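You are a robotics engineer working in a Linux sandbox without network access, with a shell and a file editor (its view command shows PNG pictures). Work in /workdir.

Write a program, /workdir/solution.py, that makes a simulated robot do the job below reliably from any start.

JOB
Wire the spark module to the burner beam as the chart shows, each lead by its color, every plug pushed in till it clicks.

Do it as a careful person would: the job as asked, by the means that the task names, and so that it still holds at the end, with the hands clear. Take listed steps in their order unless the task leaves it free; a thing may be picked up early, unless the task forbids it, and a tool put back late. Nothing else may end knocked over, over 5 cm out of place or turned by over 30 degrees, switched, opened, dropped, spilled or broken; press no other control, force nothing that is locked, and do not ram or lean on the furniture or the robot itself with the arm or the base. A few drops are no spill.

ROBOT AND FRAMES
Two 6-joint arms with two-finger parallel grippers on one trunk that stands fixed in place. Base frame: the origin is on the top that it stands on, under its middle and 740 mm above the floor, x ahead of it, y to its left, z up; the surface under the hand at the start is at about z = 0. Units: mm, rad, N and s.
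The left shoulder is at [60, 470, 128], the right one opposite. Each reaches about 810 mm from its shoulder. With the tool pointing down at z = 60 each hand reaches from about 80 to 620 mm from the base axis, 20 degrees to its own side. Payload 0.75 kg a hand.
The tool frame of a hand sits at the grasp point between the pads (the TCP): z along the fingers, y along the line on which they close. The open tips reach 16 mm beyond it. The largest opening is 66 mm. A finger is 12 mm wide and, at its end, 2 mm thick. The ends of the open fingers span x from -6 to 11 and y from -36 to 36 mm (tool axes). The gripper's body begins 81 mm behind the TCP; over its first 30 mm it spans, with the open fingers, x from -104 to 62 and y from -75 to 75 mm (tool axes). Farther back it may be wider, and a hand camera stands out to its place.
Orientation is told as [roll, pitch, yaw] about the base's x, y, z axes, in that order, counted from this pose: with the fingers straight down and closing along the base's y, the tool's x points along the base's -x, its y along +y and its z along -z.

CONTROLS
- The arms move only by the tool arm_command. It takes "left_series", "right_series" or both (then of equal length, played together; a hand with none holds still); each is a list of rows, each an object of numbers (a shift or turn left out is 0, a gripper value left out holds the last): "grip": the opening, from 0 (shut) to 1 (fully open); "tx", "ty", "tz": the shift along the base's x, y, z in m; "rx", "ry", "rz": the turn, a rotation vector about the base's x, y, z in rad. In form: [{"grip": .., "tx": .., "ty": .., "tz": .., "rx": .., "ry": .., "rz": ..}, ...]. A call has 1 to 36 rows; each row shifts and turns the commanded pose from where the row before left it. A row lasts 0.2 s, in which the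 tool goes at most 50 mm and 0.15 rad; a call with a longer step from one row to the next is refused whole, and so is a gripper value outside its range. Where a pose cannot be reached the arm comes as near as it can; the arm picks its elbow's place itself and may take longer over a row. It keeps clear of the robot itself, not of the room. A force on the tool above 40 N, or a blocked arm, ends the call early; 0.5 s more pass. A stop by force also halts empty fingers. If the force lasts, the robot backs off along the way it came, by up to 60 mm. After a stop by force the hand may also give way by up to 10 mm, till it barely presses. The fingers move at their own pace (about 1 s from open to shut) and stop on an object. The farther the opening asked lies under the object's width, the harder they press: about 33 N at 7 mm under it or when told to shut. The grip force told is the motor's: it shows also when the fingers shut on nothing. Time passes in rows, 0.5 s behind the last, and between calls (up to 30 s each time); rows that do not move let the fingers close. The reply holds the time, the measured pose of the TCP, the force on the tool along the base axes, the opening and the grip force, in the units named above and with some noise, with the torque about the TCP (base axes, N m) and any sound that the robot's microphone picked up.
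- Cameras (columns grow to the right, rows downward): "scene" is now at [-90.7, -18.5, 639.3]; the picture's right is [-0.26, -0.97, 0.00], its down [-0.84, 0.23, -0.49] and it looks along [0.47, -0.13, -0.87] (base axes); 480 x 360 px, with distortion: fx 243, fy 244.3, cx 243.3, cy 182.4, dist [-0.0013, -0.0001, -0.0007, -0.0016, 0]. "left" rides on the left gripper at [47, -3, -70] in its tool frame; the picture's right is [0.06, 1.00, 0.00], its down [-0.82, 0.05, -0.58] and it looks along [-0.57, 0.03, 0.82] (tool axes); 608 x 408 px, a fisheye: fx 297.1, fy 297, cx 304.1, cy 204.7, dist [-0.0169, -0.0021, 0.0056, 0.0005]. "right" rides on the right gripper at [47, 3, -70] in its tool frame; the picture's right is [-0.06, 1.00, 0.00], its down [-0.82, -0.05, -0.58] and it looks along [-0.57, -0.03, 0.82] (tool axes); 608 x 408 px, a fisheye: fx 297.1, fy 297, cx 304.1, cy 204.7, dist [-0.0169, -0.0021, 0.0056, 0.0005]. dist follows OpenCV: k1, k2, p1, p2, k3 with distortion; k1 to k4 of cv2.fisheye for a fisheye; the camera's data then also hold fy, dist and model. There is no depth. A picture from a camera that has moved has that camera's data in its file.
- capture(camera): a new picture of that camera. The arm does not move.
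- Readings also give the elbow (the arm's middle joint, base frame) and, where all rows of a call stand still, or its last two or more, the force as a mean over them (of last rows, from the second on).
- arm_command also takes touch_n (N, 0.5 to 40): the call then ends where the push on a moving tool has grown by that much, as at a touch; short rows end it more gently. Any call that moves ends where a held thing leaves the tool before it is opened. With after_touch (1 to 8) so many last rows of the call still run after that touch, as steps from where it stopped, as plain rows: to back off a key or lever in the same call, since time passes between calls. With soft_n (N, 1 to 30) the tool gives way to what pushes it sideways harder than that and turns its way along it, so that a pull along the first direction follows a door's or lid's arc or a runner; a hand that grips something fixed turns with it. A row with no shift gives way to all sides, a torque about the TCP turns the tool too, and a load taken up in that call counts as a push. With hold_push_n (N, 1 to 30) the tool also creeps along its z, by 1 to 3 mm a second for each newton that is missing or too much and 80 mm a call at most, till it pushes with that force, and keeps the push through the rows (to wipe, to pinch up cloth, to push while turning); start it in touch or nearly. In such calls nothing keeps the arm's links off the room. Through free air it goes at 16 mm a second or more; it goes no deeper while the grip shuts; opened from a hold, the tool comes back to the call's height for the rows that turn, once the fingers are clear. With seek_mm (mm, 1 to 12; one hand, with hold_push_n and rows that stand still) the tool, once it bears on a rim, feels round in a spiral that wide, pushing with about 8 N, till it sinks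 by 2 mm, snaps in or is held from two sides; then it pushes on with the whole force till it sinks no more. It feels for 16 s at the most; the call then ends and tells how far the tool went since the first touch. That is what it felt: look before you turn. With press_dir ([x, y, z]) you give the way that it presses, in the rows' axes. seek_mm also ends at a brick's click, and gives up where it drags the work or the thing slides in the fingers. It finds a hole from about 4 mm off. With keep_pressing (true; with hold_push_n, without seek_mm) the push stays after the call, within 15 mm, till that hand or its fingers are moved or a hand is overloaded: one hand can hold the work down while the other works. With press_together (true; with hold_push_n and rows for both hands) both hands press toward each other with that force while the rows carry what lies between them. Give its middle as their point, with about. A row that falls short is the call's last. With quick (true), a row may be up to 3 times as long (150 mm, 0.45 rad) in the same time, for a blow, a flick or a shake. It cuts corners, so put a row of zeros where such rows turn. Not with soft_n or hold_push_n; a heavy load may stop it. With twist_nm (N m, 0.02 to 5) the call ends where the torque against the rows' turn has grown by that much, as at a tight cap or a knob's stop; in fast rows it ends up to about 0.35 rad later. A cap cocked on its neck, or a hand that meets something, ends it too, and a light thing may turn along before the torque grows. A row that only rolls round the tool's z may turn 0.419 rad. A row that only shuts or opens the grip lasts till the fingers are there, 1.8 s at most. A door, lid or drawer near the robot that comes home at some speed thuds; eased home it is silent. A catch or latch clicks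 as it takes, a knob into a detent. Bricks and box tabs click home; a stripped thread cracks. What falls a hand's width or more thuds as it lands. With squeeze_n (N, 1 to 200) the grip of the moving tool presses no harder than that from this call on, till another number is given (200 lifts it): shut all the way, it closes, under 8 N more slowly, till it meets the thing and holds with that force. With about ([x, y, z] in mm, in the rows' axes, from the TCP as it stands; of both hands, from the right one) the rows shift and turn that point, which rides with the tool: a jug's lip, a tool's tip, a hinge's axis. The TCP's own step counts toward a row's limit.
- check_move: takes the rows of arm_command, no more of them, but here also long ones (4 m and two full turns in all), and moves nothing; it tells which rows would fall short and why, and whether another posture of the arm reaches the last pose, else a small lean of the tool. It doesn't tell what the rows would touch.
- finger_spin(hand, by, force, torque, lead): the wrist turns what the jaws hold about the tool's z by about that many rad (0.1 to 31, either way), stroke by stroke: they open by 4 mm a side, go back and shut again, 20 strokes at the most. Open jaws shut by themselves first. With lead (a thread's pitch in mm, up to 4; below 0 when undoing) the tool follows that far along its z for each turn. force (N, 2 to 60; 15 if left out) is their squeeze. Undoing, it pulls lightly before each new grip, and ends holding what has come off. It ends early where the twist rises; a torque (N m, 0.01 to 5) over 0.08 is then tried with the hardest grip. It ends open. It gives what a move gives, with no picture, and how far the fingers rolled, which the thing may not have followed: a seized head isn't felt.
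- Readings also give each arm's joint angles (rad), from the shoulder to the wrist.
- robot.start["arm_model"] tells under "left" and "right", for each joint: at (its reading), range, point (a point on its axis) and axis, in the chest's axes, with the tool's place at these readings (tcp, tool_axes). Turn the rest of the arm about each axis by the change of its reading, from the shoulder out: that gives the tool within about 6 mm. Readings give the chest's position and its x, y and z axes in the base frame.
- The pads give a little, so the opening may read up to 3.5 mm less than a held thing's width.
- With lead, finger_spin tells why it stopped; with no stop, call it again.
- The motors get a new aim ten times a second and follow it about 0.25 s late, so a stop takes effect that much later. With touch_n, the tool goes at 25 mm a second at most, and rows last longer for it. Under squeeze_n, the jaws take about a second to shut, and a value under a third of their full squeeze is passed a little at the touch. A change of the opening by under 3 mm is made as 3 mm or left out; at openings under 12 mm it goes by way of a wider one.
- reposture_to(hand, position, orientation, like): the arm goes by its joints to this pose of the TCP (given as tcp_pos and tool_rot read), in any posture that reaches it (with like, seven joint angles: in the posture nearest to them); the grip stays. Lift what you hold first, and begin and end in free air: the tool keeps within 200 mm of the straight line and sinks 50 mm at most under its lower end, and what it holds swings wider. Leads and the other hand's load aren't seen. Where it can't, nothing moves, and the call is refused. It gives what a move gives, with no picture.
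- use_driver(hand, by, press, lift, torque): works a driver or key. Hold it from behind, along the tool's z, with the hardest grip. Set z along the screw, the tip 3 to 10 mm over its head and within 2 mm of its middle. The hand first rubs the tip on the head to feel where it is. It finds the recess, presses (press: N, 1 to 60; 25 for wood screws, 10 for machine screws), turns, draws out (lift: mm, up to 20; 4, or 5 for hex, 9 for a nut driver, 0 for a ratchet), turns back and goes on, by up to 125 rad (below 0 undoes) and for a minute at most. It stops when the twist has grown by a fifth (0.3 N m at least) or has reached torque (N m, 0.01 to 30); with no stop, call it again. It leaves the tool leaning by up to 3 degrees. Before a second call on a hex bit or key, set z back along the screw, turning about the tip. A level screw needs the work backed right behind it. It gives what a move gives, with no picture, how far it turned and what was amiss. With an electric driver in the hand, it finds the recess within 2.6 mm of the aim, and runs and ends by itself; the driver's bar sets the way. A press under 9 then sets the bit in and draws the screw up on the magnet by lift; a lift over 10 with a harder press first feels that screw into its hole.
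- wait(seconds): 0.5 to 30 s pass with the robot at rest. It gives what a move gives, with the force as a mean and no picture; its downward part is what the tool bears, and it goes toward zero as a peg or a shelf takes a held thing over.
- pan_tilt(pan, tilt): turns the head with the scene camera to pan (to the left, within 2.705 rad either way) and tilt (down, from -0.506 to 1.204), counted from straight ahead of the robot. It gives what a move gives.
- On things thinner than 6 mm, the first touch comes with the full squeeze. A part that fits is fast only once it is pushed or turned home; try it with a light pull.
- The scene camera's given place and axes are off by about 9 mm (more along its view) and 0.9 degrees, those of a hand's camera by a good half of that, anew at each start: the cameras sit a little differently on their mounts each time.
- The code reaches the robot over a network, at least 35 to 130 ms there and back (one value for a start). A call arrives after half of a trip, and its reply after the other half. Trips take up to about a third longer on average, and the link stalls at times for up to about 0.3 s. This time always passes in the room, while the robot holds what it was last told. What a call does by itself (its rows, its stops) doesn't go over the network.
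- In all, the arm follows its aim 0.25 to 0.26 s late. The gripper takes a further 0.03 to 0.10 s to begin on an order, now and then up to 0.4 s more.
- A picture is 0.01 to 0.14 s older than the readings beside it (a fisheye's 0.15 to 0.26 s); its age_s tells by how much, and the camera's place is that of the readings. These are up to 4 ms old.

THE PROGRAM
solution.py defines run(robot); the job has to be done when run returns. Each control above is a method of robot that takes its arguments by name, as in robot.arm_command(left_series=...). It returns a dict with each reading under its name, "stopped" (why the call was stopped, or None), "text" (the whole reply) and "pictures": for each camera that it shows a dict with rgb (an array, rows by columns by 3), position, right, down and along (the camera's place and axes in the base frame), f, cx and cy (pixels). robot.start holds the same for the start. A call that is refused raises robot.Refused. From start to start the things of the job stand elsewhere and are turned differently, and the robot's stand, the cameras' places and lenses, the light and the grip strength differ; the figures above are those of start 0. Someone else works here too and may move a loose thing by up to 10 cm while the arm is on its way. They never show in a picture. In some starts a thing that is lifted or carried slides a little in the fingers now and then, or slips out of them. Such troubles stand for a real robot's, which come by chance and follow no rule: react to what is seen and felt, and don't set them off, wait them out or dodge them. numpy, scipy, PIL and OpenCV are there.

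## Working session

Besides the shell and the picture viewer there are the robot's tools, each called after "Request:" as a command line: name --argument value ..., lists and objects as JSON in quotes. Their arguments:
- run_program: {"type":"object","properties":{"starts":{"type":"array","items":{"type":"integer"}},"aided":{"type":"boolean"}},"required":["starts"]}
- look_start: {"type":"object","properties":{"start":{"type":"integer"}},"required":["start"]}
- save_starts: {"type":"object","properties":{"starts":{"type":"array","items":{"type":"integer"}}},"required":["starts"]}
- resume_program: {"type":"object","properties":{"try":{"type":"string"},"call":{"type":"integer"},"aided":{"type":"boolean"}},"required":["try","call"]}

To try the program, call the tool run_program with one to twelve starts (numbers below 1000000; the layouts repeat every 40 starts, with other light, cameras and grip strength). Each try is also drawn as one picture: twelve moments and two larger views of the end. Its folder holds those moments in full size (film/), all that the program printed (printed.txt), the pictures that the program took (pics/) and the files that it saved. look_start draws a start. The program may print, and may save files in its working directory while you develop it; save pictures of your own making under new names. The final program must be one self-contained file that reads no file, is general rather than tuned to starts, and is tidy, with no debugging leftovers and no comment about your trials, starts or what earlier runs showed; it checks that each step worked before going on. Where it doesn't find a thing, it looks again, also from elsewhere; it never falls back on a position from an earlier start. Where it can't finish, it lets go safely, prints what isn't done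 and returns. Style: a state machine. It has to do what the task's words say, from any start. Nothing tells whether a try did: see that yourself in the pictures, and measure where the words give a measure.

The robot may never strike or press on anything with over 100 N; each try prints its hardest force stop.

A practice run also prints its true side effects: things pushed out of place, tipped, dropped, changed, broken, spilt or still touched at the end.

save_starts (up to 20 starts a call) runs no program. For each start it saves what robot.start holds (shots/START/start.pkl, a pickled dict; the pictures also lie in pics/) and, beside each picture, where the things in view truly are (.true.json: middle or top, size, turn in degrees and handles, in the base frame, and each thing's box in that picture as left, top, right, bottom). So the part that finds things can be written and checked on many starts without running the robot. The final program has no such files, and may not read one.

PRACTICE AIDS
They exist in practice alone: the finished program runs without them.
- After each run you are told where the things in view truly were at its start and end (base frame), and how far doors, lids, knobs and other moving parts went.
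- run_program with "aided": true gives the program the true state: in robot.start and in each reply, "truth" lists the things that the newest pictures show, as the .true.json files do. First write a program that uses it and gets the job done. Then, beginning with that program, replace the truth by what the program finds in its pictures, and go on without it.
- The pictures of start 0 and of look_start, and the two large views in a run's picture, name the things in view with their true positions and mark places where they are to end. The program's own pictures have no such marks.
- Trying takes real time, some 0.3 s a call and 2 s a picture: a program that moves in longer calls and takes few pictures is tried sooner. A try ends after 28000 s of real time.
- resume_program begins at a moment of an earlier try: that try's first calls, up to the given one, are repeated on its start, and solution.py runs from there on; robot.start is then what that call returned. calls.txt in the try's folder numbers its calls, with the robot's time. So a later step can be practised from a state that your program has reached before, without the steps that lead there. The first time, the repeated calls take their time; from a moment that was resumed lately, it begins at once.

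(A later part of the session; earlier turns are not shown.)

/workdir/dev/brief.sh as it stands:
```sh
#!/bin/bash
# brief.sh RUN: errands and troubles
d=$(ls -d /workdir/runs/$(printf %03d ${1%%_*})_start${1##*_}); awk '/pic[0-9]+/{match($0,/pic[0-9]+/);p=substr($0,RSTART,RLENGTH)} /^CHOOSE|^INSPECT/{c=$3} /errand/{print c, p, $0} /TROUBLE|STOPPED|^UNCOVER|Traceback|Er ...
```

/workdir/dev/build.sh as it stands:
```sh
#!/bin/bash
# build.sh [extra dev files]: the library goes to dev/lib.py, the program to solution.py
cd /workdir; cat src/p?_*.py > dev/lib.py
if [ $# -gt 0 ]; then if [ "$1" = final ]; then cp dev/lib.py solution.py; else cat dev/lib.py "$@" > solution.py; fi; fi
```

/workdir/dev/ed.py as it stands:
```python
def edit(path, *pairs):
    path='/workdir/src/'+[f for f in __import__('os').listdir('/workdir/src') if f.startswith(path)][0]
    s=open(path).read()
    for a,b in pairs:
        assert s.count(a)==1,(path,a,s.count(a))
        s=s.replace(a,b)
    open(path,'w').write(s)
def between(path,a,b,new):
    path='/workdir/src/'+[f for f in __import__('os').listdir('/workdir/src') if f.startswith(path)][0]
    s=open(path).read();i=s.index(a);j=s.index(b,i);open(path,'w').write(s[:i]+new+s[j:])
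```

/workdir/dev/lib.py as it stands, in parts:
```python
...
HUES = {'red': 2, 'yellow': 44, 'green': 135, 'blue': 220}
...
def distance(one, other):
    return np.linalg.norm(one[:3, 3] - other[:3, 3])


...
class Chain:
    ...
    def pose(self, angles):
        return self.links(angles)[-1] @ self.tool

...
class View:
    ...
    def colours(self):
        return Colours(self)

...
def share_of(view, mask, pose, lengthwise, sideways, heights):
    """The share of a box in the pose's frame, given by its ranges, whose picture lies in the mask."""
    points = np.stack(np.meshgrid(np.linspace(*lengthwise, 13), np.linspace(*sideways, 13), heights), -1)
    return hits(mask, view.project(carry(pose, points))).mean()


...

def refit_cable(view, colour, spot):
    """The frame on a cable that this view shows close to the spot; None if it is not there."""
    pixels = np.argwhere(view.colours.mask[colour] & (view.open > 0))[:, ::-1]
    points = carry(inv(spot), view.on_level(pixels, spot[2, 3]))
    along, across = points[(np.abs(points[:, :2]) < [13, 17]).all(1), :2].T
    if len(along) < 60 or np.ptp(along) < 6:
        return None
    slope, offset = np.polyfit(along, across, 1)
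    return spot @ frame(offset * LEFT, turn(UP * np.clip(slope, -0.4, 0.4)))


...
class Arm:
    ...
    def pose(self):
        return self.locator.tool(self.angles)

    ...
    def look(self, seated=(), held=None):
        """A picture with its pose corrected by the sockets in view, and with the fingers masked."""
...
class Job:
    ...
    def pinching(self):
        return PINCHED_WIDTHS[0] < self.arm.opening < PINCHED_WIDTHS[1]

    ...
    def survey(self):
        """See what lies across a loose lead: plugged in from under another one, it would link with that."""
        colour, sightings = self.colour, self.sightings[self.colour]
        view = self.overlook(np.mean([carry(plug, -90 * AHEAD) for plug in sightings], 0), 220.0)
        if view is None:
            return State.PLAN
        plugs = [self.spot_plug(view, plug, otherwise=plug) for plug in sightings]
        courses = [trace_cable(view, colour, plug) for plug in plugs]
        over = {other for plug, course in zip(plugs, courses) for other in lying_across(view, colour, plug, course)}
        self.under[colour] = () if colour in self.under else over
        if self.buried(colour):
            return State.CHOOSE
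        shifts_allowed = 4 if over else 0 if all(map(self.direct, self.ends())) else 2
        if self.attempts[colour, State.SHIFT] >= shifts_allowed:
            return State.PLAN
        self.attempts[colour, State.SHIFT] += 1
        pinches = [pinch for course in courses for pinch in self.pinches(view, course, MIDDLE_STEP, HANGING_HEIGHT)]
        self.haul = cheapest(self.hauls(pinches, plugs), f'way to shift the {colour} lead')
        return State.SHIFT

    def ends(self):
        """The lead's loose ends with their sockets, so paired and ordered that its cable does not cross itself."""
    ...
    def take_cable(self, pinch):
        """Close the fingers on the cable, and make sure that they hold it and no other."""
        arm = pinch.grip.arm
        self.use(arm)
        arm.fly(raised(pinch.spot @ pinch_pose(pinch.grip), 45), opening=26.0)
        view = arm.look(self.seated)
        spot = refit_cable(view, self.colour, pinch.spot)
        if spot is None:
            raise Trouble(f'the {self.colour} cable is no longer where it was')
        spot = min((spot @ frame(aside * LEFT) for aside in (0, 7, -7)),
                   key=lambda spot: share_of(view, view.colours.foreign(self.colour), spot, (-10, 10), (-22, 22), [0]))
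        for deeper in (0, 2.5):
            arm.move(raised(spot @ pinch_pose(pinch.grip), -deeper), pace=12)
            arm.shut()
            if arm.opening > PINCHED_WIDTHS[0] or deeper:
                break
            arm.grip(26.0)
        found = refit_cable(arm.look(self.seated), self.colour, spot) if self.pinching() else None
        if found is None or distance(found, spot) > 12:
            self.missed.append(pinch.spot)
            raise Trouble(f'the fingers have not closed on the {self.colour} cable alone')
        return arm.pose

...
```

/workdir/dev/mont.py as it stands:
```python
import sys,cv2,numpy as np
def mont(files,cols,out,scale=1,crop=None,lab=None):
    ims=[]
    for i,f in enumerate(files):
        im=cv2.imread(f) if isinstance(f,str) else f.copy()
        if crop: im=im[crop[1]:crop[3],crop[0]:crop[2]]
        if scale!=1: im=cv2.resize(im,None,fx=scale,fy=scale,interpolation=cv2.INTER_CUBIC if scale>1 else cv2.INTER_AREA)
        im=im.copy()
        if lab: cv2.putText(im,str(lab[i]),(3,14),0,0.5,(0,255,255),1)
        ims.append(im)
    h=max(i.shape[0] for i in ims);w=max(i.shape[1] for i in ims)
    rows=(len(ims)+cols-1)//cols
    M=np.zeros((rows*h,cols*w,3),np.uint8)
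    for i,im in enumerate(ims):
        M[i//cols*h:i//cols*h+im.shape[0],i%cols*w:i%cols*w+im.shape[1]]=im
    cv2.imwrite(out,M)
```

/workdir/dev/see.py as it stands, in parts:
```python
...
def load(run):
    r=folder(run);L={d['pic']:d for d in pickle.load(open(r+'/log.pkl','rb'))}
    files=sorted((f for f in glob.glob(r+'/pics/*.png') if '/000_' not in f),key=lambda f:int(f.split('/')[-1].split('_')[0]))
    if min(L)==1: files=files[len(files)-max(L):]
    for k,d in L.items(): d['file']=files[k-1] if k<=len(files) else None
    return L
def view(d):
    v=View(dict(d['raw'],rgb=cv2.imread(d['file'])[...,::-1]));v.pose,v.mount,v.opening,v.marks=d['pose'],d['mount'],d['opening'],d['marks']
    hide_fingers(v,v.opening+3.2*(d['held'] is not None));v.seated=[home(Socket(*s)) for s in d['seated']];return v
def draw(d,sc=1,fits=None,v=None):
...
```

```bash
cd /workdir; for r in 20_12 20_18; do dev/brief.sh $r | grep -v HEARD; d=runs/0${r%%_*}_start${r##*_}; grep -c HEARD $d/trace.txt; grep "gap" $d/trace.txt | tail -10 | awk '{printf "%s ", $NF}'; echo; awk '/^SHIFT/{p=1} /^CHOOSE|^RECOVER/{p=0} p' $d/trace.txt | grep -E "SHIFT|cable|grip 0|16\.[0-9]\] err|13\.[0-9]\] err" | cut -c1-130; done
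```

```text
#39 pic19 errand left 0.5 False [-92.2 32.8 4.5] y-2.0 -> ('beam', '1') [ 19.2 245. 32. ] y0.0 roll 0.00
#69 pic27 errand right 0.5 False [-139.2 -9.1 5.9] y-63.7 r-0.0 -> ('module', 'B') [-12.8 34. 32. ] y0.0 roll 0.00
#98 pic37 errand right 0.5 False [-138.8 -91.4 7.6] y-14.8 -> ('module', 'C') [-12.8 0. 32. ] y0.0 roll 0.00
#125 pic45 errand right 0.5 False [-156.6 -170.2 3.4] y-52.4 r-0.0 -> ('beam', '4') [ 19.2 -255. 32. ] y0.0 roll 0.00
#151 pic55 errand haul blue left 0.55 1 37 [-197. 154.6 2. ] y71.0 -> [-210. 67.7 6.5] y-22.9
#167 pic59 errand right 0.5 False [-209.9 55.2 3.5] y-11.1 -> ('beam', '3') [ 19.2 -185. 32. ] y0.0 roll 0.00
#198 pic68 errand right 0.5 False [-203.2 96.2 3.1] y94.9 -> ('module', 'D') [-12.8 -34. 32. ] y0.0 roll 0.00
#226 pic79 errand haul yellow right 0.55 1 37 [-215.5 -270.4 2. ] y-84.3 -> [-190. 11. 6.5] y22.9
 pic81 TROUBLE the fingers have not closed on the yellow cable alone
#239 pic84 errand haul yellow right 0.2 0 33 [-206.5 -288.4 2. ] y-48.4 -> [-230. -148.9 6.5] y0.0
#256 pic89 errand right 0.5 False [-229.4 -87.8 4.6] y6.7 r-0.0 -> None [-230. 11.1 6.5] y0.0 roll 0.00
#273 pic94 errand left 0.5 False [-227.6 10.2 4. ] y7.0 r-0.0 -> ('beam', '2') [ 19.2 165. 32. ] y0.0 roll 0.00
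#301 pic102 errand left 0.7 False [-226.8 -126.9 8.2] y-108.9 r-0.0 -> ('module', 'A') [-12.8 68. 32. ] y0.0 roll 0.00
#328 pic114 errand haul green left 0.55 1 37 [-248.4 218.5 2. ] y102.2 -> [-250. 107.9 6.5] y-22.9
#348 pic119 errand haul green left 0.55 1 35 [-424.9 182.8 2. ] y54.9 -> [-250. 107.9 6.5] y-22.9
 pic121 TROUBLE the fingers have not closed on the green cable alone
#361 pic123 errand right 0.5 False [-243. 111.2 3.7] y-1.0 r-0.0 -> ('beam', 'GND') [ 19.2 -120. 32. ] y0.0 roll 0.00
#390 pic131 errand right 0.5 False [-218. 146.1 4.1] y93.3 r-0.0 -> ('module', 'GND') [-12.8 -68. 32. ] y0.0 roll 0.00
10
-1.2 -0.5 -0.3 -0.8 -0.6 -0.6 -0.1 -0.3 -0.2 -0.2 
SHIFT blue #158 sim 274 real 305
     cable blue [-199.1  155.3    2. ] y71.3 r0.0 d [0.  2.3 0. ]
   #161 l mv [-197.1  161.2   16.5] err [0.7 0.8 1.4] rot [ 0.1 -0.2  0.1] F [ 3.   1.8 10.9] w 25.5  st 0.00
   #162 grip 0 -> 2.1 sq 33.1
     cable blue [-196.6  154.4    2. ] y70.8 r0.0 d [ 0.  -2.6  0. ]
SHIFT yellow #232 sim 418 real 456
     cable yellow [-217.  -270.6    2. ] y-90.0 r0.0 d [ 0.  -1.5  0. ]
   #235 r mv [-217.  -276.8   16.5] err [0.4 1.5 0.5] rot [0.  0.1 0.4] F [ 1.2 -4.4 12.2] w 25.5  st 0.00
   #236 grip 0 -> 1.8 sq 33.2
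     cable yellow NONE
  TROUBLE the fingers have not closed on the yellow cable alone
SHIFT yellow #245 sim 453 real 486
     cable yellow [-206.9 -288.8    2. ] y-51.9 r0.0 d [ 0.  -0.6  0. ]
   #248 r mv [-207.3 -288.4   16.2] err [-0.  -1.2  0.2] rot [0.  0.2 0.3] F [-1.6 -0.2 16.8] w 25.5  st 0.00
   #249 r mv [-207.3 -289.5   16.8] err [-0.2  0.   0.6] rot [ 0.  -0.2 -0. ] F [ 6.6  5.3 -4.6] w 25.5  st 0.00
   #250 grip 0 -> 2.8 sq 33.2
     cable yellow [-208.1 -289.7    2. ] y-54.7 r0.0 d [ 0.  -1.4  0. ]
SHIFT green #338 sim 627 real 665
     cable green [-248.5  218.5    2. ] y104.0 r0.0 d [0.  0.1 0. ]
   #341 l mv [-250.   224.6   16.5] err [0.9 0.2 1.5] rot [ 0.1 -0.1 -0.1] F [-2.4 12.8 20.9] w 25.3  st 0.93
   #343 grip 0 -> 2.3 sq 33.2
     cable green [-249.2  218.4    2. ] y99.3 r0.0 d [0.  0.7 0. ]
SHIFT green #354 sim 674 real 711
     cable green [-425.1  182.9    2. ] y59.9 r0.0 d [0.  0.2 0. ]
   #357 l mv [-422.   188.3   16.5] err [1.6 1.  0.9] rot [ 0.1 -0.1  0.1] F [ 3.5  3.6 12.4] w 25.3  st 0.56
   #358 grip 0 -> 2.3 sq 33.2
     cable green NONE
  TROUBLE the fingers have not closed on the green cable alone
#39 pic19 errand left 0.5 False [-95.5 50.8 6.1] y-9.8 -> ('beam', '1') [ 19.2 245. 32. ] y0.0 roll 0.00
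#68 pic27 errand right 0.5 False [-128.3 -12.8 5.1] y-67.1 r-0.0 -> ('module', 'B') [-12.8 34. 32. ] y0.0 roll 0.00
#98 pic39 errand haul blue right 0.55 0 37 [-238.2 100.5 2. ] y96.5 -> [-210. 9.3 6.5] y22.9
#115 pic43 errand right 0.4 False [-207.7 12.6 4.1] y36.8 r-0.0 -> ('beam', '3') [ 19.2 -185. 32. ] y0.0 roll 0.00
#143 pic51 errand right 0.5 False [-214.6 56.3 5.1] y93.7 -> ('module', 'D') [-12.8 -34. 32. ] y0.0 roll 0.00
#171 pic63 errand haul green left 0.55 1 37 [-220.2 195.6 2. ] y107.3 -> [-210. 69.2 6.5] y-22.9
#191 pic67 errand right 0.5 False [-220.2 86.6 6.1] y18.9 r-0.0 -> ('beam', 'GND') [ 19.2 -120. 32. ] y0.0 roll 0.00
#221 pic75 errand right 0.5 False [-181.9 97.1 5.6] y76.0 -> ('module', 'GND') [-12.8 -68. 32. ] y0.0 roll 0.00
#251 pic87 errand haul yellow right 0.2 1 35 [-270.9 -211.5 2. ] y-87.9 -> [-150. 10.5 6.5] y-22.9
#268 pic91 errand left 0.5 False [-128. 64.8 6.7] y-15.8 -> ('beam', '2') [ 19.2 165. 32. ] y0.0 roll 0.00
#297 pic99 errand left 0.5 False [-166. -21.9 6.6] y-65.2 -> ('module', 'A') [-12.8 68. 32. ] y0.0 roll 0.00
#323 pic109 errand haul white right 0.2 1 37 [-293.2 -229.4 2. ] y-52.7 -> [-290. -129.3 6.5] y0.0
 pic111 TROUBLE the fingers have not closed on the white cable alone
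#338 pic114 errand haul white right 0.2 1 41 [-300.6 -208.8 2. ] y-82.0 -> [-290. -129.4 6.5] y0.0
 pic116 TROUBLE the fingers have not closed on the white cable alone
#352 pic119 errand haul white right 0.2 1 43 [-276.2 -242.7 2. ] y161.4 -> [-250. -129.4 6.5] y0.0
 pic121 TROUBLE the fingers have not closed on the white cable alone
#366 pic124 errand haul white right 0.2 0 29 [-295. -185.1 2. ] y44.2 -> [-250. -109.4 6.5] y0.0
 pic126 TROUBLE the fingers have not closed on the white cable alone
#379 pic128 errand right 0.4 False [-146.9 -102.6 5.1] y25.7 -> ('module', 'C') [-12.8 0. 32. ] y0.0 roll 0.00
#407 pic136 errand right 0.4 False [-100.5 -174.5 6. ] y1.4 r-0.0 -> ('beam', '4') [ 19.2 -255. 32. ] y0.0 roll 0.00
10
-0.9 -0.6 -0.1 -0.4 -0.4 -0.4 -0.2 -0.1 -0.3 -0.3 
SHIFT blue #105 sim 171 real 205
     cable blue [-239.8  100.3    2. ] y104.6 r0.0 d [-0.   1.7  0. ]
   #109 r mv [-238.3   94.3   16.5] err [0.  3.1 3.5] rot [ 0.2 -0.  -0.2] F [ -6.  -11.6   5.2] w 25.4  st 0.05
   #110 grip 0 -> 2.2 sq 32.8
     cable blue [-236.8  101.1    2. ] y113.9 r0.0 d [ 0.  -3.1  0. ]
SHIFT green #180 sim 310 real 347
     cable green [-222.   195.1    2. ] y108.4 r0.0 d [-0.   1.9  0. ]
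   #183 l mv [-224.   201.    16.5] err [-1.4  0.8  3. ] rot [-0.3 -0.1 -0.3] F [-1.5 11.3 20.3] w 25.4  st 0.98
   #185 grip 0 -> 2.2 sq 33.1
     cable green [-225.7  193.9    2. ] y104.1 r0.0 d [0.  3.8 0. ]
SHIFT yellow #257 sim 450 real 497
     cable yellow [-273.1 -211.6    2. ] y-87.6 r0.0 d [ 0.  -2.2  0. ]
   #260 r mv [-266.  -211.8   16.2] err [1.4 1.4 1.6] rot [ 0.   0.2 -0.2] F [-1.5 -2.2 15.9] w 25.7  st 0.15
   #262 grip 0 -> 2.2 sq 33.1
     cable yellow [-267.3 -211.3    2. ] y-83.0 r0.0 d [-0.  -1.2  0. ]
SHIFT white #330 sim 584 real 643
     cable white [-294.6 -230.5    2. ] y-51.8 r0.0 d [-0.  -1.8  0. ]
   #333 r mv [-294.3 -230.9   16.2] err [-0.1 -0.1  1.6] rot [-0.2  0.2 -0.1] F [ 0.5 -2.5 18.8] w 25.1  st 0.00
   #335 grip 0 -> 2.8 sq 33.1
     cable white NONE
  TROUBLE the fingers have not closed on the white cable alone
SHIFT white #344 sim 622 real 680
     cable white [-303.1 -209.2    2. ] y-79.6 r0.0 d [-0.  -2.5  0. ]
   #347 r mv [-303.  -209.7   16.2] err [-1.1 -0.3  1.5] rot [-0.   0.  -0.2] F [-0.9 -9.2 33. ] w 25.4  st 0.17
   #349 grip 0 -> 2.8 sq 33.4
     cable white NONE
  TROUBLE the fingers have not closed on the white cable alone
SHIFT white #358 sim 659 real 715
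     cable white [-275.8 -241.6    2. ] y166.8 r0.0 d [-0.  -1.2  0. ]
   #361 r mv [-276.3 -241.5   16.2] err [-1.1  0.6  1.4] rot [0.  0.1 0.2] F [-2.4  1.  21.4] w 26.0  st 0.04
   #363 grip 0 -> 2.8 sq 32.8
     cable white NONE
  TROUBLE the fingers have not closed on the white cable alone
SHIFT white #372 sim 690 real 752
     cable white [-296.2 -183.8    2. ] y47.7 r0.0 d [0.  1.8 0. ]
   #375 r mv [-296.6 -184.2   16.2] err [-1.5  0.5  1.9] rot [-0.  -0.1  0.5] F [-0.6  0.9  5.6] w 26.0  st 0.32
   #376 grip 0 -> 2.8 sq 32.8
     cable white NONE
  TROUBLE the fingers have not closed on the white cable alone
```

```bash
cd /workdir/dev; python3 - <<'E'
from see import *
A=load('20_12');B=load('20_18')
ims=[];lab=[]
for L,ks in ((A,(81,121,86)),(B,(111,116,126))):
    for k in ks:
        d=L[k];v=view(d);im=draw(d,0.9,v=v)
        m=cv2.resize((v.colours.mask[d['colour']]&(v.open>0)).astype(np.uint8),im.shape[1::-1],interpolation=cv2.INTER_NEAREST)
        cs,_=cv2.findContours(m,cv2.RETR_LIST,cv2.CHAIN_APPROX_NONE);cv2.drawContours(im,cs,-1,(255,0,255),1)
        ims.append(im);lab.append(str(k))
mont(ims,3,'/workdir/v/a.png',lab=lab)
E
```

```text
(no output)
```

View /workdir/v/a.png

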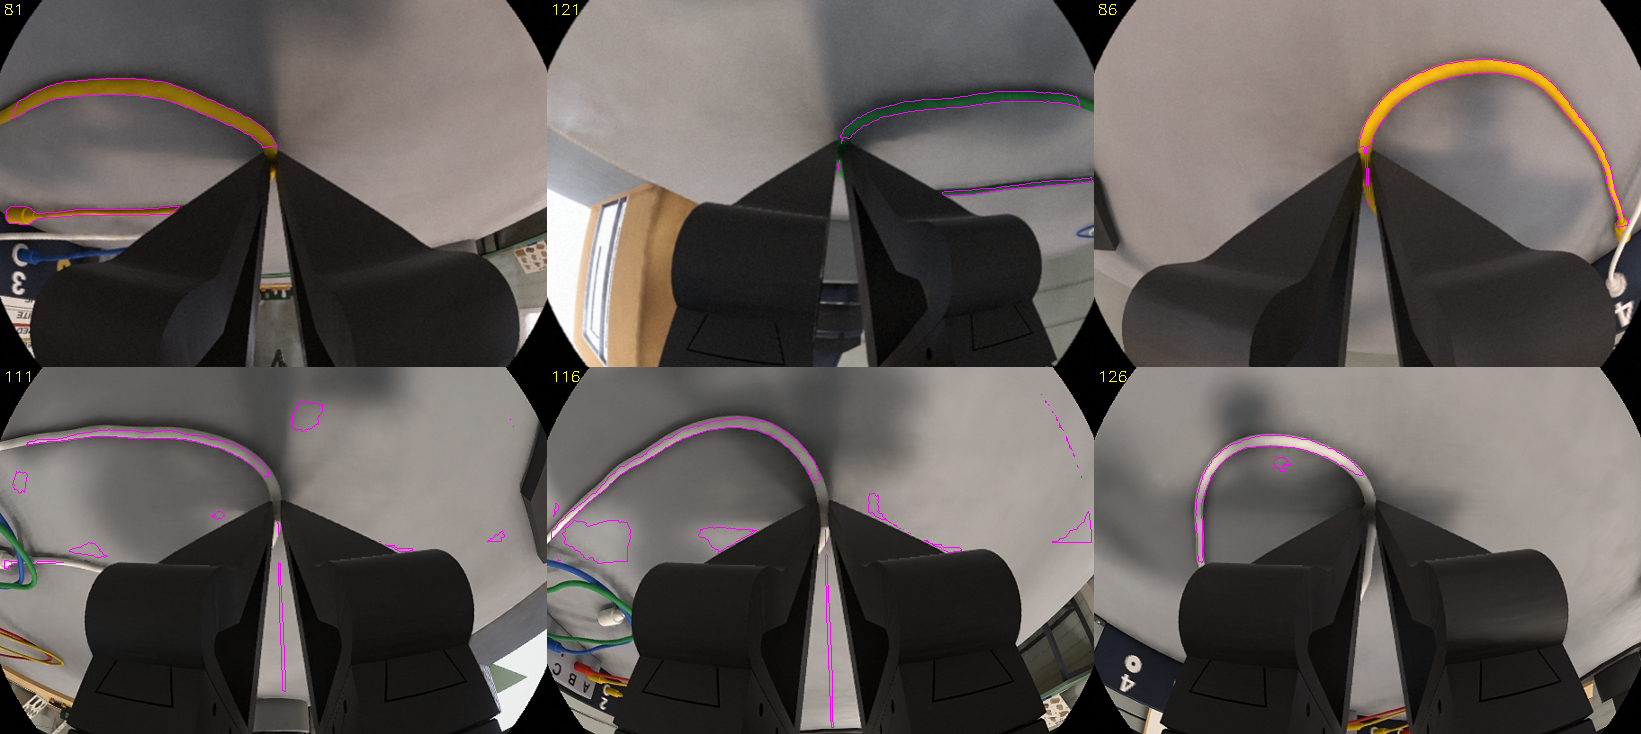

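```bash
cd /workdir/dev; python3 - <<'E'
from ed import *
edit('p3',("""def refit_cable(view""",'''def pinched_colour(view):
    """The colour of the cable between the fingertips; one that shows no hue is white."""
    tool = view.pose @ inv(view.mount)
    shares = {colour: share_of(view, view.colours.mask[colour], tool, (-10, 25), (-7, 7), [13]) for colour in HUES}
    return max(shares, key=shares.get) if max(shares.values()) > 0.01 else 'white'


def refit_cable(view'''))
edit('p5',("""        found = refit_cable(arm.look(self.seated), self.colour, spot) if self.pinching() else None
        if found is None or distance(found, spot) > 12:
""","""        if not self.pinching() or pinched_colour(arm.look(self.seated)) != self.colour:
"""),("0 if all(map(self.direct, self.ends())) else 2","0 if all(map(self.direct, self.ends())) else 1"))
E
cd ..; dev/build.sh dev/debug.py; cd dev; python3 - <<'E'
from see import *
for r in ('20_12','20_18','18_8'):
    L=load(r)
    for k,d in L.items():
        if d['state'] in('shift','uncover') and d['opening']<5:
            v=view(d);tool=v.pose@inv(v.mount)
            print(r,k,d['colour'],pinched_colour(v),[round(share_of(v,v.colours.mask[c],tool,(-10,25),(-7,7),[13]),3) for c in HUES])
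E
```

```text
20_12 57 blue blue [np.float64(0.0), np.float64(0.0), np.float64(0.0), np.float64(0.201)]
20_12 81 yellow yellow [np.float64(0.0), np.float64(0.142), np.float64(0.0), np.float64(0.0)]
20_12 86 yellow yellow [np.float64(0.0), np.float64(0.243), np.float64(0.0), np.float64(0.0)]
20_12 116 green green [np.float64(0.0), np.float64(0.0), np.float64(0.13), np.float64(0.0)]
20_12 121 green green [np.float64(0.0), np.float64(0.0), np.float64(0.107), np.float64(0.0)]
20_18 41 blue blue [np.float64(0.0), np.float64(0.0), np.float64(0.0), np.float64(0.136)]
20_18 65 green green [np.float64(0.0), np.float64(0.0), np.float64(0.118), np.float64(0.0)]
20_18 89 yellow yellow [np.float64(0.0), np.float64(0.266), np.float64(0.0), np.float64(0.0)]
20_18 111 white white [np.float64(0.0), np.float64(0.0), np.float64(0.0), np.float64(0.0)]
20_18 116 white white [np.float64(0.0), np.float64(0.0), np.float64(0.0), np.float64(0.0)]
20_18 121 white white [np.float64(0.0), np.float64(0.0), np.float64(0.0), np.float64(0.0)]
20_18 126 white white [np.float64(0.0), np.float64(0.0), np.float64(0.0), np.float64(0.0)]
18_8 5 blue blue [np.float64(0.0), np.float64(0.0), np.float64(0.0), np.float64(0.16)]
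18_8 34 yellow yellow [np.float64(0.0), np.float64(0.166), np.float64(0.0), np.float64(0.0)]
18_8 73 green green [np.float64(0.0), np.float64(0.0), np.float64(0.154), np.float64(0.0)]
18_8 78 green green [np.float64(0.0), np.float64(0.024), np.float64(0.16), np.float64(0.0)]
18_8 98 green green [np.float64(0.0), np.float64(0.0), np.float64(0.166), np.float64(0.0)]
```

Request:
run_program --starts '[13,14,15,16,17,19,20,21,22,23,24,25]' --aided true

```text
start 13: the program ran to its end; ended at 979 s after 481 calls; force stops 0; side effects: none; picture: runs/021_start13/film.png
truly, at the start (base frame, mm): red lead middle [311.0, 64.0, 3.0]; red plug middle [439.0, 90.0, 7.0], turned -112.0 degrees; red plug middle [408.0, 16.0, 7.0], turned -112.0 degrees; yellow lead middle [185.0, -192.0, 3.0]; yellow plug middle [304.0, -161.0, 7.0], turned -94.0 degrees; yellow plug middle [298.0, -241.0, 7.0], turned -95.0 degrees; blue lead middle [212.0, 141.0, 4.0]; blue plug middle [318.0, 204.0, 7.0], turned -79.0 degrees; blue plug middle [335.0, 124.0, 7.0], turned -79.0 degrees; white lead middle [315.0, -131.0, 3.0]; white plug middle [432.0, -91.0, 7.0], turned -90.0 degrees; white plug middle [432.0, -171.0, 7.0], turned -90.0 degrees; green lead middle [295.0, 161.0, 3.0]; green plug middle [365.0, 262.0, 7.0], turned -52.0 degrees; green plug middle [413.0, 198.0, 7.0], turned -52.0 degrees
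truly, at the end (base frame, mm): red lead middle [390.0, 183.0, 15.0]; red plug middle [509.0, 295.0, 32.0], turned -90.0 degrees; red plug middle [477.0, 84.0, 32.0], turned -90.0 degrees; yellow lead middle [379.0, 178.0, 18.0]; yellow plug middle [509.0, 215.0, 32.0], turned -90.0 degrees; yellow plug middle [477.0, 118.0, 32.0], turned -90.0 degrees; blue lead middle [382.0, -69.0, 15.0]; blue plug middle [477.0, 16.0, 32.0], turned -90.0 degrees; white lead middle [395.0, -82.0, 22.0]; white plug middle [477.0, 50.0, 32.0], turned -90.0 degrees; white plug middle [509.0, -205.0, 32.0], turned -90.0 degrees; green lead middle [383.0, -70.0, 17.0]; green plug middle [509.0, -70.0, 32.0], turned -90.0 degrees
ALIGN: the white plug has shifted too far in the fingers
All leads are plugged in as the chart shows.
calls 481 pics 159 sim 978.5 real 2034 red:2 PUSH:10 white:5 blue:3 SHIFT:4 green:3 yellow:5 UNCOVER:1 LAY_DOWN:1 RECOVER:1

start 14: the program ran to its end; ended at 887 s after 458 calls; force stops 1, the hardest at 40 N; side effects: none; picture: runs/021_start14/film.png
truly, at the start (base frame, mm): red lead middle [281.0, -16.0, 3.0]; red plug middle [374.0, 66.0, 7.0], turned -68.0 degrees; red plug middle [405.0, -8.0, 7.0], turned -68.0 degrees; yellow lead middle [292.0, -288.0, 3.0]; yellow plug middle [389.0, -211.0, 7.0], turned -71.0 degrees; yellow plug middle [416.0, -287.0, 7.0], turned -71.0 degrees; blue lead middle [297.0, 152.0, 3.0]; blue plug middle [415.0, 189.0, 7.0], turned -91.0 degrees; blue plug middle [413.0, 109.0, 7.0], turned -91.0 degrees; white lead middle [325.0, -150.0, 3.0]; white plug middle [415.0, -66.0, 7.0], turned -66.0 degrees; white plug middle [448.0, -139.0, 7.0], turned -66.0 degrees; green lead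 middle [212.0, 310.0, 3.0]; green plug middle [319.0, 370.0, 7.0], turned -79.0 degrees; green plug middle [334.0, 292.0, 7.0], turned -79.0 degrees
truly, at the end (base frame, mm): red lead middle [388.0, 197.0, 16.0]; red plug middle [509.0, 295.0, 32.0], turned -90.0 degrees; red plug middle [477.0, 84.0, 32.0], turned -90.0 degrees; yellow lead middle [379.0, 180.0, 17.0]; yellow plug middle [509.0, 215.0, 32.0], turned -90.0 degrees; yellow plug middle [477.0, 118.0, 32.0], turned -90.0 degrees; blue lead middle [382.0, -69.0, 15.0]; blue plug middle [477.0, 16.0, 32.0], turned -90.0 degrees; blue plug middle [509.0, -135.0, 32.0], turned -90.0 degrees; white lead middle [396.0, -82.0, 15.0]; white plug middle [477.0, 50.0, 32.0], turned -90.0 degrees; white plug middle [509.0, -205.0, 32.0], turned -90.0 degrees; green lead middle [380.0, -61.0, 17.0]; green plug middle [477.0, -18.0, 32.0], turned -90.0 degrees; green plug middle [509.0, -70.0, 32.0], turned -90.0 degrees
SHIFT: the left arm was stopped: stopped in row 2 (left hand): the force on the tool passed its limit at 40 N (the readings are from after the stop); the commanded pose is now the measured one
All leads are plugged in as the chart shows.
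calls 458 pics 154 sim 887.4 real 1835 red:2 PUSH:10 white:2 blue:3 SHIFT:3 yellow:3 green:5 RECOVER:1 LAY_DOWN:2

start 15: the program ran to its end; ended at 848 s after 419 calls; force stops 0; side effects: none; picture: runs/021_start15/film.png
truly, at the start (base frame, mm): red lead middle [320.0, -142.0, 3.0]; red plug middle [424.0, -76.0, 7.0], turned -77.0 degrees; red plug middle [443.0, -154.0, 7.0], turned -77.0 degrees; yellow lead middle [359.0, -426.0, 3.0]; yellow plug middle [474.0, -380.0, 7.0], turned -87.0 degrees; yellow plug middle [478.0, -460.0, 7.0], turned -87.0 degrees; blue lead middle [316.0, 33.0, 3.0]; blue plug middle [422.0, 96.0, 7.0], turned -78.0 degrees; blue plug middle [438.0, 17.0, 7.0], turned -78.0 degrees; white lead middle [302.0, -241.0, 3.0]; white plug middle [423.0, -216.0, 7.0], turned -97.0 degrees; white plug middle [413.0, -295.0, 7.0], turned -97.0 degrees; green lead middle [215.0, 113.0, 3.0]; green plug middle [338.0, 127.0, 7.0], turned -102.0 degrees; green plug middle [321.0, 49.0, 7.0], turned -103.0 degrees
truly, at the end (base frame, mm): red lead middle [388.0, 47.0, 16.0]; red plug middle [509.0, 145.0, 32.0], turned -90.0 degrees; red plug middle [477.0, -66.0, 32.0], turned -90.0 degrees; yellow lead middle [379.0, 30.0, 17.0]; yellow plug middle [509.0, 65.0, 32.0], turned -90.0 degrees; yellow plug middle [477.0, -32.0, 32.0], turned -90.0 degrees; blue lead middle [381.0, -220.0, 18.0]; blue plug middle [477.0, -134.0, 32.0], turned -90.0 degrees; blue plug middle [509.0, -285.0, 32.0], turned -90.0 degrees; white lead middle [396.0, -232.0, 15.0]; white plug middle [477.0, -100.0, 32.0], turned -90.0 degrees; white plug middle [509.0, -355.0, 32.0], turned -90.0 degrees; green lead middle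 [380.0, -210.0, 15.0]; green plug middle [477.0, -168.0, 32.0], turned -90.0 degrees; green plug middle [509.0, -220.0, 32.0], turned -90.0 degrees
All leads are plugged in as the chart shows.
calls 419 pics 139 sim 847.5 real 1794 red:3 SHIFT:4 PUSH:10 white:2 blue:4 green:3 yellow:3

start 16: the program ran to its end; ended at 864 s after 463 calls; force stops 0; side effects: none; picture: runs/021_start16/film.png
truly, at the start (base frame, mm): red lead middle [267.0, -64.0, 3.0]; red plug middle [378.0, -12.0, 7.0], turned -84.0 degrees; red plug middle [387.0, -92.0, 7.0], turned -84.0 degrees; yellow lead middle [257.0, -373.0, 3.0]; yellow plug middle [364.0, -307.0, 7.0], turned -70.0 degrees; yellow plug middle [376.0, -381.0, 7.0], turned -79.0 degrees; blue lead middle [288.0, 89.0, 3.0]; blue plug middle [406.0, 126.0, 7.0], turned -92.0 degrees; blue plug middle [404.0, 45.0, 7.0], turned -92.0 degrees; white lead middle [260.0, -257.0, 3.0]; white plug middle [340.0, -163.0, 7.0], turned -59.0 degrees; white plug middle [381.0, -231.0, 7.0], turned -62.0 degrees; green lead middle [209.0, 257.0, 3.0]; green plug middle [332.0, 257.0, 7.0], turned -109.0 degrees; green plug middle [306.0, 181.0, 7.0], turned -109.0 degrees
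truly, at the end (base frame, mm): red lead middle [388.0, 99.0, 16.0]; red plug middle [509.0, 195.0, 32.0], turned -90.0 degrees; red plug middle [477.0, -16.0, 32.0], turned -90.0 degrees; yellow lead middle [379.0, 78.0, 16.0]; yellow plug middle [509.0, 115.0, 32.0], turned -90.0 degrees; yellow plug middle [477.0, 18.0, 32.0], turned -90.0 degrees; blue lead middle [381.0, -166.0, 15.0]; blue plug middle [477.0, -84.0, 32.0], turned -90.0 degrees; blue plug middle [509.0, -235.0, 32.0], turned -90.0 degrees; white lead middle [396.0, -182.0, 15.0]; white plug middle [477.0, -50.0, 32.0], turned -90.0 degrees; white plug middle [509.0, -305.0, 32.0], turned -90.0 degrees; green lead middle [380.0, -162.0, 17.0]; green plug middle [477.0, -118.0, 32.0], turned -90.0 degrees; green plug middle [509.0, -170.0, 32.0], turned -90.0 degrees
ALIGN: the red plug does not line up with its socket
SURVEY: there is no hold on the yellow cable
All leads are plugged in as the chart shows.
calls 463 pics 155 sim 864.4 real 1819 red:3 PUSH:10 RECOVER:2 white:2 blue:3 SHIFT:2 yellow:5 LAY_DOWN:3 green:4

start 17: the program ran to its end; ended at 852 s after 434 calls; force stops 0; side effects: none; picture: runs/021_start17/film.png
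truly, at the start (base frame, mm): red lead middle [255.0, -87.0, 4.0]; red plug middle [377.0, -82.0, 6.0], turned -106.0 degrees; red plug middle [355.0, -159.0, 7.0], turned -106.0 degrees; yellow lead middle [167.0, -291.0, 4.0]; yellow plug middle [286.0, -317.0, 7.0], turned -123.0 degrees; yellow plug middle [246.0, -387.0, 7.0], turned -122.0 degrees; blue lead middle [169.0, -29.0, 3.0]; blue plug middle [292.0, -15.0, 7.0], turned -102.0 degrees; blue plug middle [275.0, -93.0, 7.0], turned -102.0 degrees; white lead middle [254.0, -252.0, 3.0]; white plug middle [365.0, -198.0, 7.0], turned -83.0 degrees; white plug middle [375.0, -278.0, 7.0], turned -83.0 degrees; green lead middle [260.0, 237.0, 3.0]; green plug middle [382.0, 260.0, 7.0], turned -98.0 degrees; green plug middle [370.0, 181.0, 7.0], turned -98.0 degrees
truly, at the end (base frame, mm): red lead middle [338.0, 47.0, 15.0]; red plug middle [459.0, 145.0, 32.0], turned -90.0 degrees; red plug middle [427.0, -66.0, 32.0], turned -90.0 degrees; yellow lead middle [330.0, 30.0, 16.0]; yellow plug middle [459.0, 65.0, 32.0], turned -90.0 degrees; yellow plug middle [427.0, -32.0, 32.0], turned -90.0 degrees; blue lead middle [332.0, -220.0, 13.0]; blue plug middle [427.0, -134.0, 32.0], turned -90.0 degrees; blue plug middle [459.0, -285.0, 32.0], turned -90.0 degrees; white lead middle [346.0, -233.0, 18.0]; white plug middle [427.0, -100.0, 32.0], turned -90.0 degrees; white plug middle [459.0, -355.0, 32.0], turned -90.0 degrees; green lead middle [330.0, -212.0, 17.0]; green plug middle [427.0, -168.0, 32.0], turned -90.0 degrees; green plug middle [459.0, -220.0, 32.0], turned -90.0 degrees
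All leads are plugged in as the chart shows.
calls 434 pics 143 sim 851.6 real 1793 red:2 PUSH:10 white:4 blue:2 yellow:5 SHIFT:3 LAY_DOWN:1 UNCOVER:1 green:3

start 19: the program ran to its end; ended at 783 s after 395 calls; force stops 0; side effects: none; picture: runs/021_start19/film.png
truly, at the start (base frame, mm): red lead middle [264.0, -53.0, 4.0]; red plug middle [365.0, 14.0, 6.0], turned -72.0 degrees; red plug middle [388.0, -58.0, 6.0], turned -80.0 degrees; yellow lead middle [341.0, -362.0, 3.0]; yellow plug middle [423.0, -270.0, 7.0], turned -61.0 degrees; yellow plug middle [462.0, -339.0, 7.0], turned -61.0 degrees; blue lead middle [235.0, 128.0, 3.0]; blue plug middle [352.0, 168.0, 7.0], turned -90.0 degrees; blue plug middle [351.0, 87.0, 7.0], turned -90.0 degrees; white lead middle [265.0, -133.0, 3.0]; white plug middle [388.0, -117.0, 7.0], turned -98.0 degrees; white plug middle [372.0, -194.0, 7.0], turned -101.0 degrees; green lead middle [351.0, 349.0, 3.0]; green plug middle [475.0, 352.0, 7.0], turned -107.0 degrees; green plug middle [451.0, 276.0, 7.0], turned -107.0 degrees
truly, at the end (base frame, mm): red lead middle [388.0, 146.0, 16.0]; red plug middle [509.0, 245.0, 32.0], turned -90.0 degrees; red plug middle [477.0, 34.0, 32.0], turned -90.0 degrees; yellow lead middle [380.0, 131.0, 17.0]; yellow plug middle [509.0, 165.0, 32.0], turned -90.0 degrees; yellow plug middle [477.0, 68.0, 32.0], turned -90.0 degrees; blue lead middle [382.0, -120.0, 15.0]; blue plug middle [477.0, -34.0, 32.0], turned -90.0 degrees; blue plug middle [509.0, -185.0, 32.0], turned -90.0 degrees; white lead middle [396.0, -132.0, 15.0]; white plug middle [477.0, 0.0, 32.0], turned -90.0 degrees; white plug middle [509.0, -255.0, 32.0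], turned -90.0 degrees; green lead middle [380.0, -113.0, 17.0]; green plug middle [477.0, -68.0, 32.0], turned -90.0 degrees; green plug middle [509.0, -120.0, 32.0], turned -90.0 degrees
All leads are plugged in as the chart shows.
calls 395 pics 132 sim 783.1 real 1717 red:2 PUSH:10 white:2 blue:3 SHIFT:3 yellow:3 green:3

start 20: the program ran to its end; ended at 974 s after 465 calls; force stops 0; side effects: none; picture: runs/021_start20/film.png
truly, at the start (base frame, mm): red lead middle [316.0, -66.0, 3.0]; red plug middle [434.0, -29.0, 7.0], turned -91.0 degrees; red plug middle [432.0, -109.0, 7.0], turned -92.0 degrees; yellow lead middle [284.0, -254.0, 3.0]; yellow plug middle [406.0, -268.0, 7.0], turned -115.0 degrees; yellow plug middle [372.0, -340.0, 7.0], turned -115.0 degrees; blue lead middle [192.0, -57.0, 4.0]; blue plug middle [288.0, 28.0, 7.0], turned -64.0 degrees; blue plug middle [309.0, -49.0, 7.0], turned -66.0 degrees; white lead middle [211.0, -137.0, 4.0]; white plug middle [331.0, -126.0, 6.0], turned -102.0 degrees; white plug middle [319.0, -202.0, 7.0], turned -103.0 degrees; green lead middle [333.0, 272.0, 3.0]; green plug middle [456.0, 281.0, 7.0], turned -105.0 degrees; green plug middle [436.0, 203.0, 7.0], turned -105.0 degrees
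truly, at the end (base frame, mm): red lead middle [387.0, 96.0, 19.0]; red plug middle [509.0, 195.0, 32.0], turned -90.0 degrees; red plug middle [477.0, -16.0, 32.0], turned -90.0 degrees; yellow lead middle [380.0, 80.0, 15.0]; yellow plug middle [509.0, 115.0, 32.0], turned -90.0 degrees; yellow plug middle [477.0, 18.0, 32.0], turned -90.0 degrees; blue lead middle [400.0, -175.0, 25.0]; blue plug middle [509.0, -235.0, 32.0], turned 90.0 degrees; white lead middle [395.0, -182.0, 18.0]; white plug middle [477.0, -50.0, 32.0], turned -90.0 degrees; white plug middle [509.0, -305.0, 32.0], turned -90.0 degrees; green lead middle [380.0, -158.0, 14.0]; green plug middle [509.0, -170.0, 32.0], turned -90.0 degrees
All leads are plugged in as the chart shows.
calls 465 pics 155 sim 973.7 real 1994 red:4 white:5 blue:3 yellow:4 SHIFT:5 PUSH:10 UNCOVER:1 green:4 LAY_DOWN:1

start 21: the program ran to its end; ended at 952 s after 452 calls; force stops 0; side effects: none; picture: runs/021_start21/film.png
truly, at the start (base frame, mm): red lead middle [311.0, -163.0, 3.0]; red plug middle [420.0, -112.0, 7.0], turned -86.0 degrees; red plug middle [435.0, -191.0, 7.0], turned -86.0 degrees; yellow lead middle [279.0, -273.0, 4.0]; yellow plug middle [402.0, -281.0, 7.0], turned -110.0 degrees; yellow plug middle [371.0, -353.0, 7.0], turned -115.0 degrees; blue lead middle [220.0, 97.0, 3.0]; blue plug middle [344.0, 101.0, 7.0], turned -107.0 degrees; blue plug middle [320.0, 24.0, 7.0], turned -107.0 degrees; white lead middle [258.0, -199.0, 5.0]; white plug middle [379.0, -156.0, 6.0], turned -83.0 degrees; white plug middle [370.0, -225.0, 7.0], turned -81.0 degrees; green lead middle [367.0, 293.0, 3.0]; green plug middle [488.0, 316.0, 7.0], turned -98.0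 degrees; green plug middle [477.0, 236.0, 7.0], turned -98.0 degrees
truly, at the end (base frame, mm): red lead middle [388.0, 99.0, 16.0]; red plug middle [509.0, 195.0, 32.0], turned -90.0 degrees; red plug middle [477.0, -16.0, 32.0], turned -90.0 degrees; yellow lead middle [379.0, 80.0, 19.0]; yellow plug middle [477.0, 18.0, 32.0], turned 90.0 degrees; yellow plug middle [509.0, 115.0, 32.0], turned 90.0 degrees; blue lead middle [382.0, -169.0, 15.0]; blue plug middle [477.0, -84.0, 32.0], turned -90.0 degrees; blue plug middle [509.0, -235.0, 32.0], turned -90.0 degrees; white lead middle [396.0, -183.0, 20.0]; white plug middle [477.0, -50.0, 32.0], turned -90.0 degrees; white plug middle [509.0, -305.0, 32.0], turned -90.0 degrees; green lead middle [379.0, -157.0, 17.0]; green plug middle [477.0, -118.0, 32.0], turned -90.0 degrees; green plug middle [509.0, -170.0, 32.0], turned -90.0 degrees
All leads are plugged in as the chart shows.
calls 452 pics 151 sim 952.3 real 1975 white:6 red:4 blue:2 PUSH:10 yellow:4 green:3 SHIFT:4 UNCOVER:1 LAY_DOWN:1

start 22: the program ran to its end; ended at 831 s after 416 calls; force stops 0; side effects: none; picture: runs/021_start22/film.png
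truly, at the start (base frame, mm): red lead middle [276.0, -103.0, 4.0]; red plug middle [370.0, -24.0, 7.0], turned -69.0 degrees; red plug middle [400.0, -98.0, 7.0], turned -70.0 degrees; yellow lead middle [257.0, -321.0, 3.0]; yellow plug middle [378.0, -297.0, 7.0], turned -98.0 degrees; yellow plug middle [367.0, -376.0, 7.0], turned -98.0 degrees; blue lead middle [296.0, 52.0, 3.0]; blue plug middle [399.0, 119.0, 7.0], turned -76.0 degrees; blue plug middle [418.0, 41.0, 7.0], turned -76.0 degrees; white lead middle [280.0, -147.0, 4.0]; white plug middle [405.0, -151.0, 7.0], turned -110.0 degrees; white plug middle [375.0, -225.0, 7.0], turned -109.0 degrees; green lead middle [323.0, 212.0, 3.0]; green plug middle [424.0, 284.0, 7.0], turned -74.0 degrees; green plug middle [447.0, 207.0, 7.0], turned -74.0 degrees
truly, at the end (base frame, mm): red lead middle [388.0, 97.0, 15.0]; red plug middle [509.0, 195.0, 32.0], turned -90.0 degrees; red plug middle [477.0, -16.0, 32.0], turned -90.0 degrees; yellow lead middle [380.0, 82.0, 17.0]; yellow plug middle [509.0, 115.0, 32.0], turned -90.0 degrees; yellow plug middle [477.0, 18.0, 32.0], turned -90.0 degrees; blue lead middle [382.0, -170.0, 16.0]; blue plug middle [477.0, -84.0, 32.0], turned -90.0 degrees; blue plug middle [509.0, -235.0, 32.0], turned -90.0 degrees; white lead middle [396.0, -185.0, 16.0]; white plug middle [477.0, -50.0, 32.0], turned -89.0 degrees; white plug middle [509.0, -305.0, 32.0], turned -90.0 degrees; green lead middle [380.0, -163.0, 17.0]; green plug middle [477.0, -118.0, 32.0], turned -90.0 degrees; green plug middle [509.0, -170.0, 32.0], turned -90.0 degrees
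All leads are plugged in as the chart shows.
calls 416 pics 138 sim 830.6 real 1830 red:4 white:2 PUSH:10 SHIFT:4 blue:3 yellow:3 green:3

start 23: the program ran to its end; ended at 885 s after 447 calls; force stops 0; side effects: none; picture: runs/021_start23/film.png
truly, at the start (base frame, mm): red lead middle [317.0, -33.0, 3.0]; red plug middle [435.0, 2.0, 7.0], turned -92.0 degrees; red plug middle [432.0, -78.0, 7.0], turned -92.0 degrees; yellow lead middle [325.0, -235.0, 3.0]; yellow plug middle [441.0, -192.0, 7.0], turned -89.0 degrees; yellow plug middle [442.0, -272.0, 7.0], turned -89.0 degrees; blue lead middle [313.0, 89.0, 4.0]; blue plug middle [431.0, 126.0, 7.0], turned -90.0 degrees; blue plug middle [429.0, 46.0, 6.0], turned -92.0 degrees; white lead middle [261.0, -183.0, 4.0]; white plug middle [382.0, -158.0, 7.0], turned -98.0 degrees; white plug middle [373.0, -238.0, 6.0], turned -97.0 degrees; green lead middle [316.0, 177.0, 4.0]; green plug middle [410.0, 261.0, 7.0], turned -63.0 degrees; green plug middle [437.0, 185.0, 6.0], turned -68.0 degrees
truly, at the end (base frame, mm): red lead middle [388.0, 97.0, 15.0]; red plug middle [509.0, 195.0, 32.0], turned -90.0 degrees; red plug middle [477.0, -16.0, 32.0], turned -90.0 degrees; yellow lead middle [378.0, 73.0, 17.0]; yellow plug middle [509.0, 115.0, 32.0], turned -90.0 degrees; yellow plug middle [477.0, 18.0, 32.0], turned -90.0 degrees; blue lead middle [382.0, -161.0, 18.0]; blue plug middle [477.0, -84.0, 32.0], turned -90.0 degrees; blue plug middle [509.0, -235.0, 32.0], turned -90.0 degrees; white lead middle [396.0, -183.0, 15.0]; white plug middle [477.0, -50.0, 32.0], turned -90.0 degrees; white plug middle [509.0, -305.0, 32.0], turned -90.0 degrees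; green lead middle [380.0, -163.0, 16.0]; green plug middle [477.0, -118.0, 32.0], turned -90.0 degrees; green plug middle [509.0, -170.0, 32.0], turned -90.0 degrees
All leads are plugged in as the chart shows.
calls 447 pics 148 sim 884.5 real 1865 red:2 PUSH:12 white:2 blue:4 yellow:3 SHIFT:3 green:5 UNCOVER:1

start 24: the program ran to its end; ended at 768 s after 395 calls; force stops 0; side effects: none; picture: runs/021_start24/film.png
truly, at the start (base frame, mm): red lead middle [266.0, -28.0, 3.0]; red plug middle [385.0, 3.0, 7.0], turned -95.0 degrees; red plug middle [379.0, -77.0, 7.0], turned -95.0 degrees; yellow lead middle [216.0, -200.0, 4.0]; yellow plug middle [336.0, -209.0, 7.0], turned -113.0 degrees; yellow plug middle [310.0, -285.0, 7.0], turned -113.0 degrees; blue lead middle [306.0, 116.0, 3.0]; blue plug middle [428.0, 136.0, 7.0], turned -99.0 degrees; blue plug middle [414.0, 57.0, 7.0], turned -100.0 degrees; white lead middle [288.0, -202.0, 3.0]; white plug middle [399.0, -156.0, 7.0], turned -93.0 degrees; white plug middle [409.0, -236.0, 7.0], turned -85.0 degrees; green lead middle [278.0, 241.0, 3.0]; green plug middle [390.0, 294.0, 7.0], turned -84.0 degrees; green plug middle [399.0, 214.0, 7.0], turned -84.0 degrees
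truly, at the end (base frame, mm): red lead middle [388.0, 97.0, 16.0]; red plug middle [509.0, 195.0, 32.0], turned -90.0 degrees; red plug middle [477.0, -16.0, 32.0], turned -90.0 degrees; yellow lead middle [380.0, 80.0, 16.0]; yellow plug middle [509.0, 115.0, 32.0], turned -90.0 degrees; yellow plug middle [477.0, 18.0, 32.0], turned -90.0 degrees; blue lead middle [381.0, -166.0, 15.0]; blue plug middle [477.0, -84.0, 32.0], turned -90.0 degrees; blue plug middle [509.0, -235.0, 32.0], turned -90.0 degrees; white lead middle [396.0, -183.0, 16.0]; white plug middle [477.0, -50.0, 32.0], turned -90.0 degrees; white plug middle [509.0, -305.0, 32.0], turned -90.0 degrees; green lead middle [380.0, -163.0, 17.0]
All leads are plugged in as the chart shows.
calls 395 pics 131 sim 768.4 real 1681 red:2 PUSH:10 white:2 blue:3 SHIFT:3 yellow:3 green:3

start 25: the program ran to its end; ended at 798 s after 403 calls; force stops 0; side effects: none; picture: runs/021_start25/film.png
truly, at the start (base frame, mm): red lead middle [283.0, -29.0, 3.0]; red plug middle [406.0, -21.0, 7.0], turned -100.0 degrees; red plug middle [385.0, -97.0, 7.0], turned -107.0 degrees; yellow lead middle [352.0, -380.0, 3.0]; yellow plug middle [472.0, -349.0, 7.0], turned -94.0 degrees; yellow plug middle [466.0, -429.0, 7.0], turned -94.0 degrees; blue lead middle [270.0, 71.0, 3.0]; blue plug middle [396.0, 121.0, 7.0], turned -82.0 degrees; blue plug middle [377.0, 42.0, 7.0], turned -83.0 degrees; white lead middle [266.0, -207.0, 3.0]; white plug middle [375.0, -148.0, 7.0], turned -81.0 degrees; white plug middle [388.0, -227.0, 7.0], turned -81.0 degrees; green lead middle [199.0, 176.0, 3.0]; green plug middle [322.0, 171.0, 7.0], turned -111.0 degrees; green plug middle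 [292.0, 91.0, 7.0], turned -114.0 degrees
truly, at the end (base frame, mm): red lead middle [388.0, 97.0, 16.0]; red plug middle [509.0, 195.0, 32.0], turned -90.0 degrees; red plug middle [477.0, -16.0, 32.0], turned -90.0 degrees; yellow lead middle [380.0, 81.0, 17.0]; yellow plug middle [509.0, 115.0, 32.0], turned -90.0 degrees; yellow plug middle [477.0, 18.0, 32.0], turned -90.0 degrees; blue lead middle [381.0, -170.0, 18.0]; blue plug middle [477.0, -84.0, 32.0], turned -90.0 degrees; blue plug middle [509.0, -235.0, 32.0], turned -90.0 degrees; white lead middle [396.0, -183.0, 16.0]; white plug middle [477.0, -50.0, 32.0], turned -90.0 degrees; white plug middle [509.0, -305.0, 32.0], turned -90.0 degrees; green lead middle [380.0, -160.0, 15.0]; green plug middle [477.0, -118.0, 32.0], turned -90.0 degrees; green plug middle [509.0, -170.0, 32.0], turned -90.0 degrees
All leads are plugged in as the chart shows.
calls 403 pics 135 sim 798.1 real 1746 red:2 PUSH:10 white:2 blue:4 green:3 SHIFT:3 yellow:3
```

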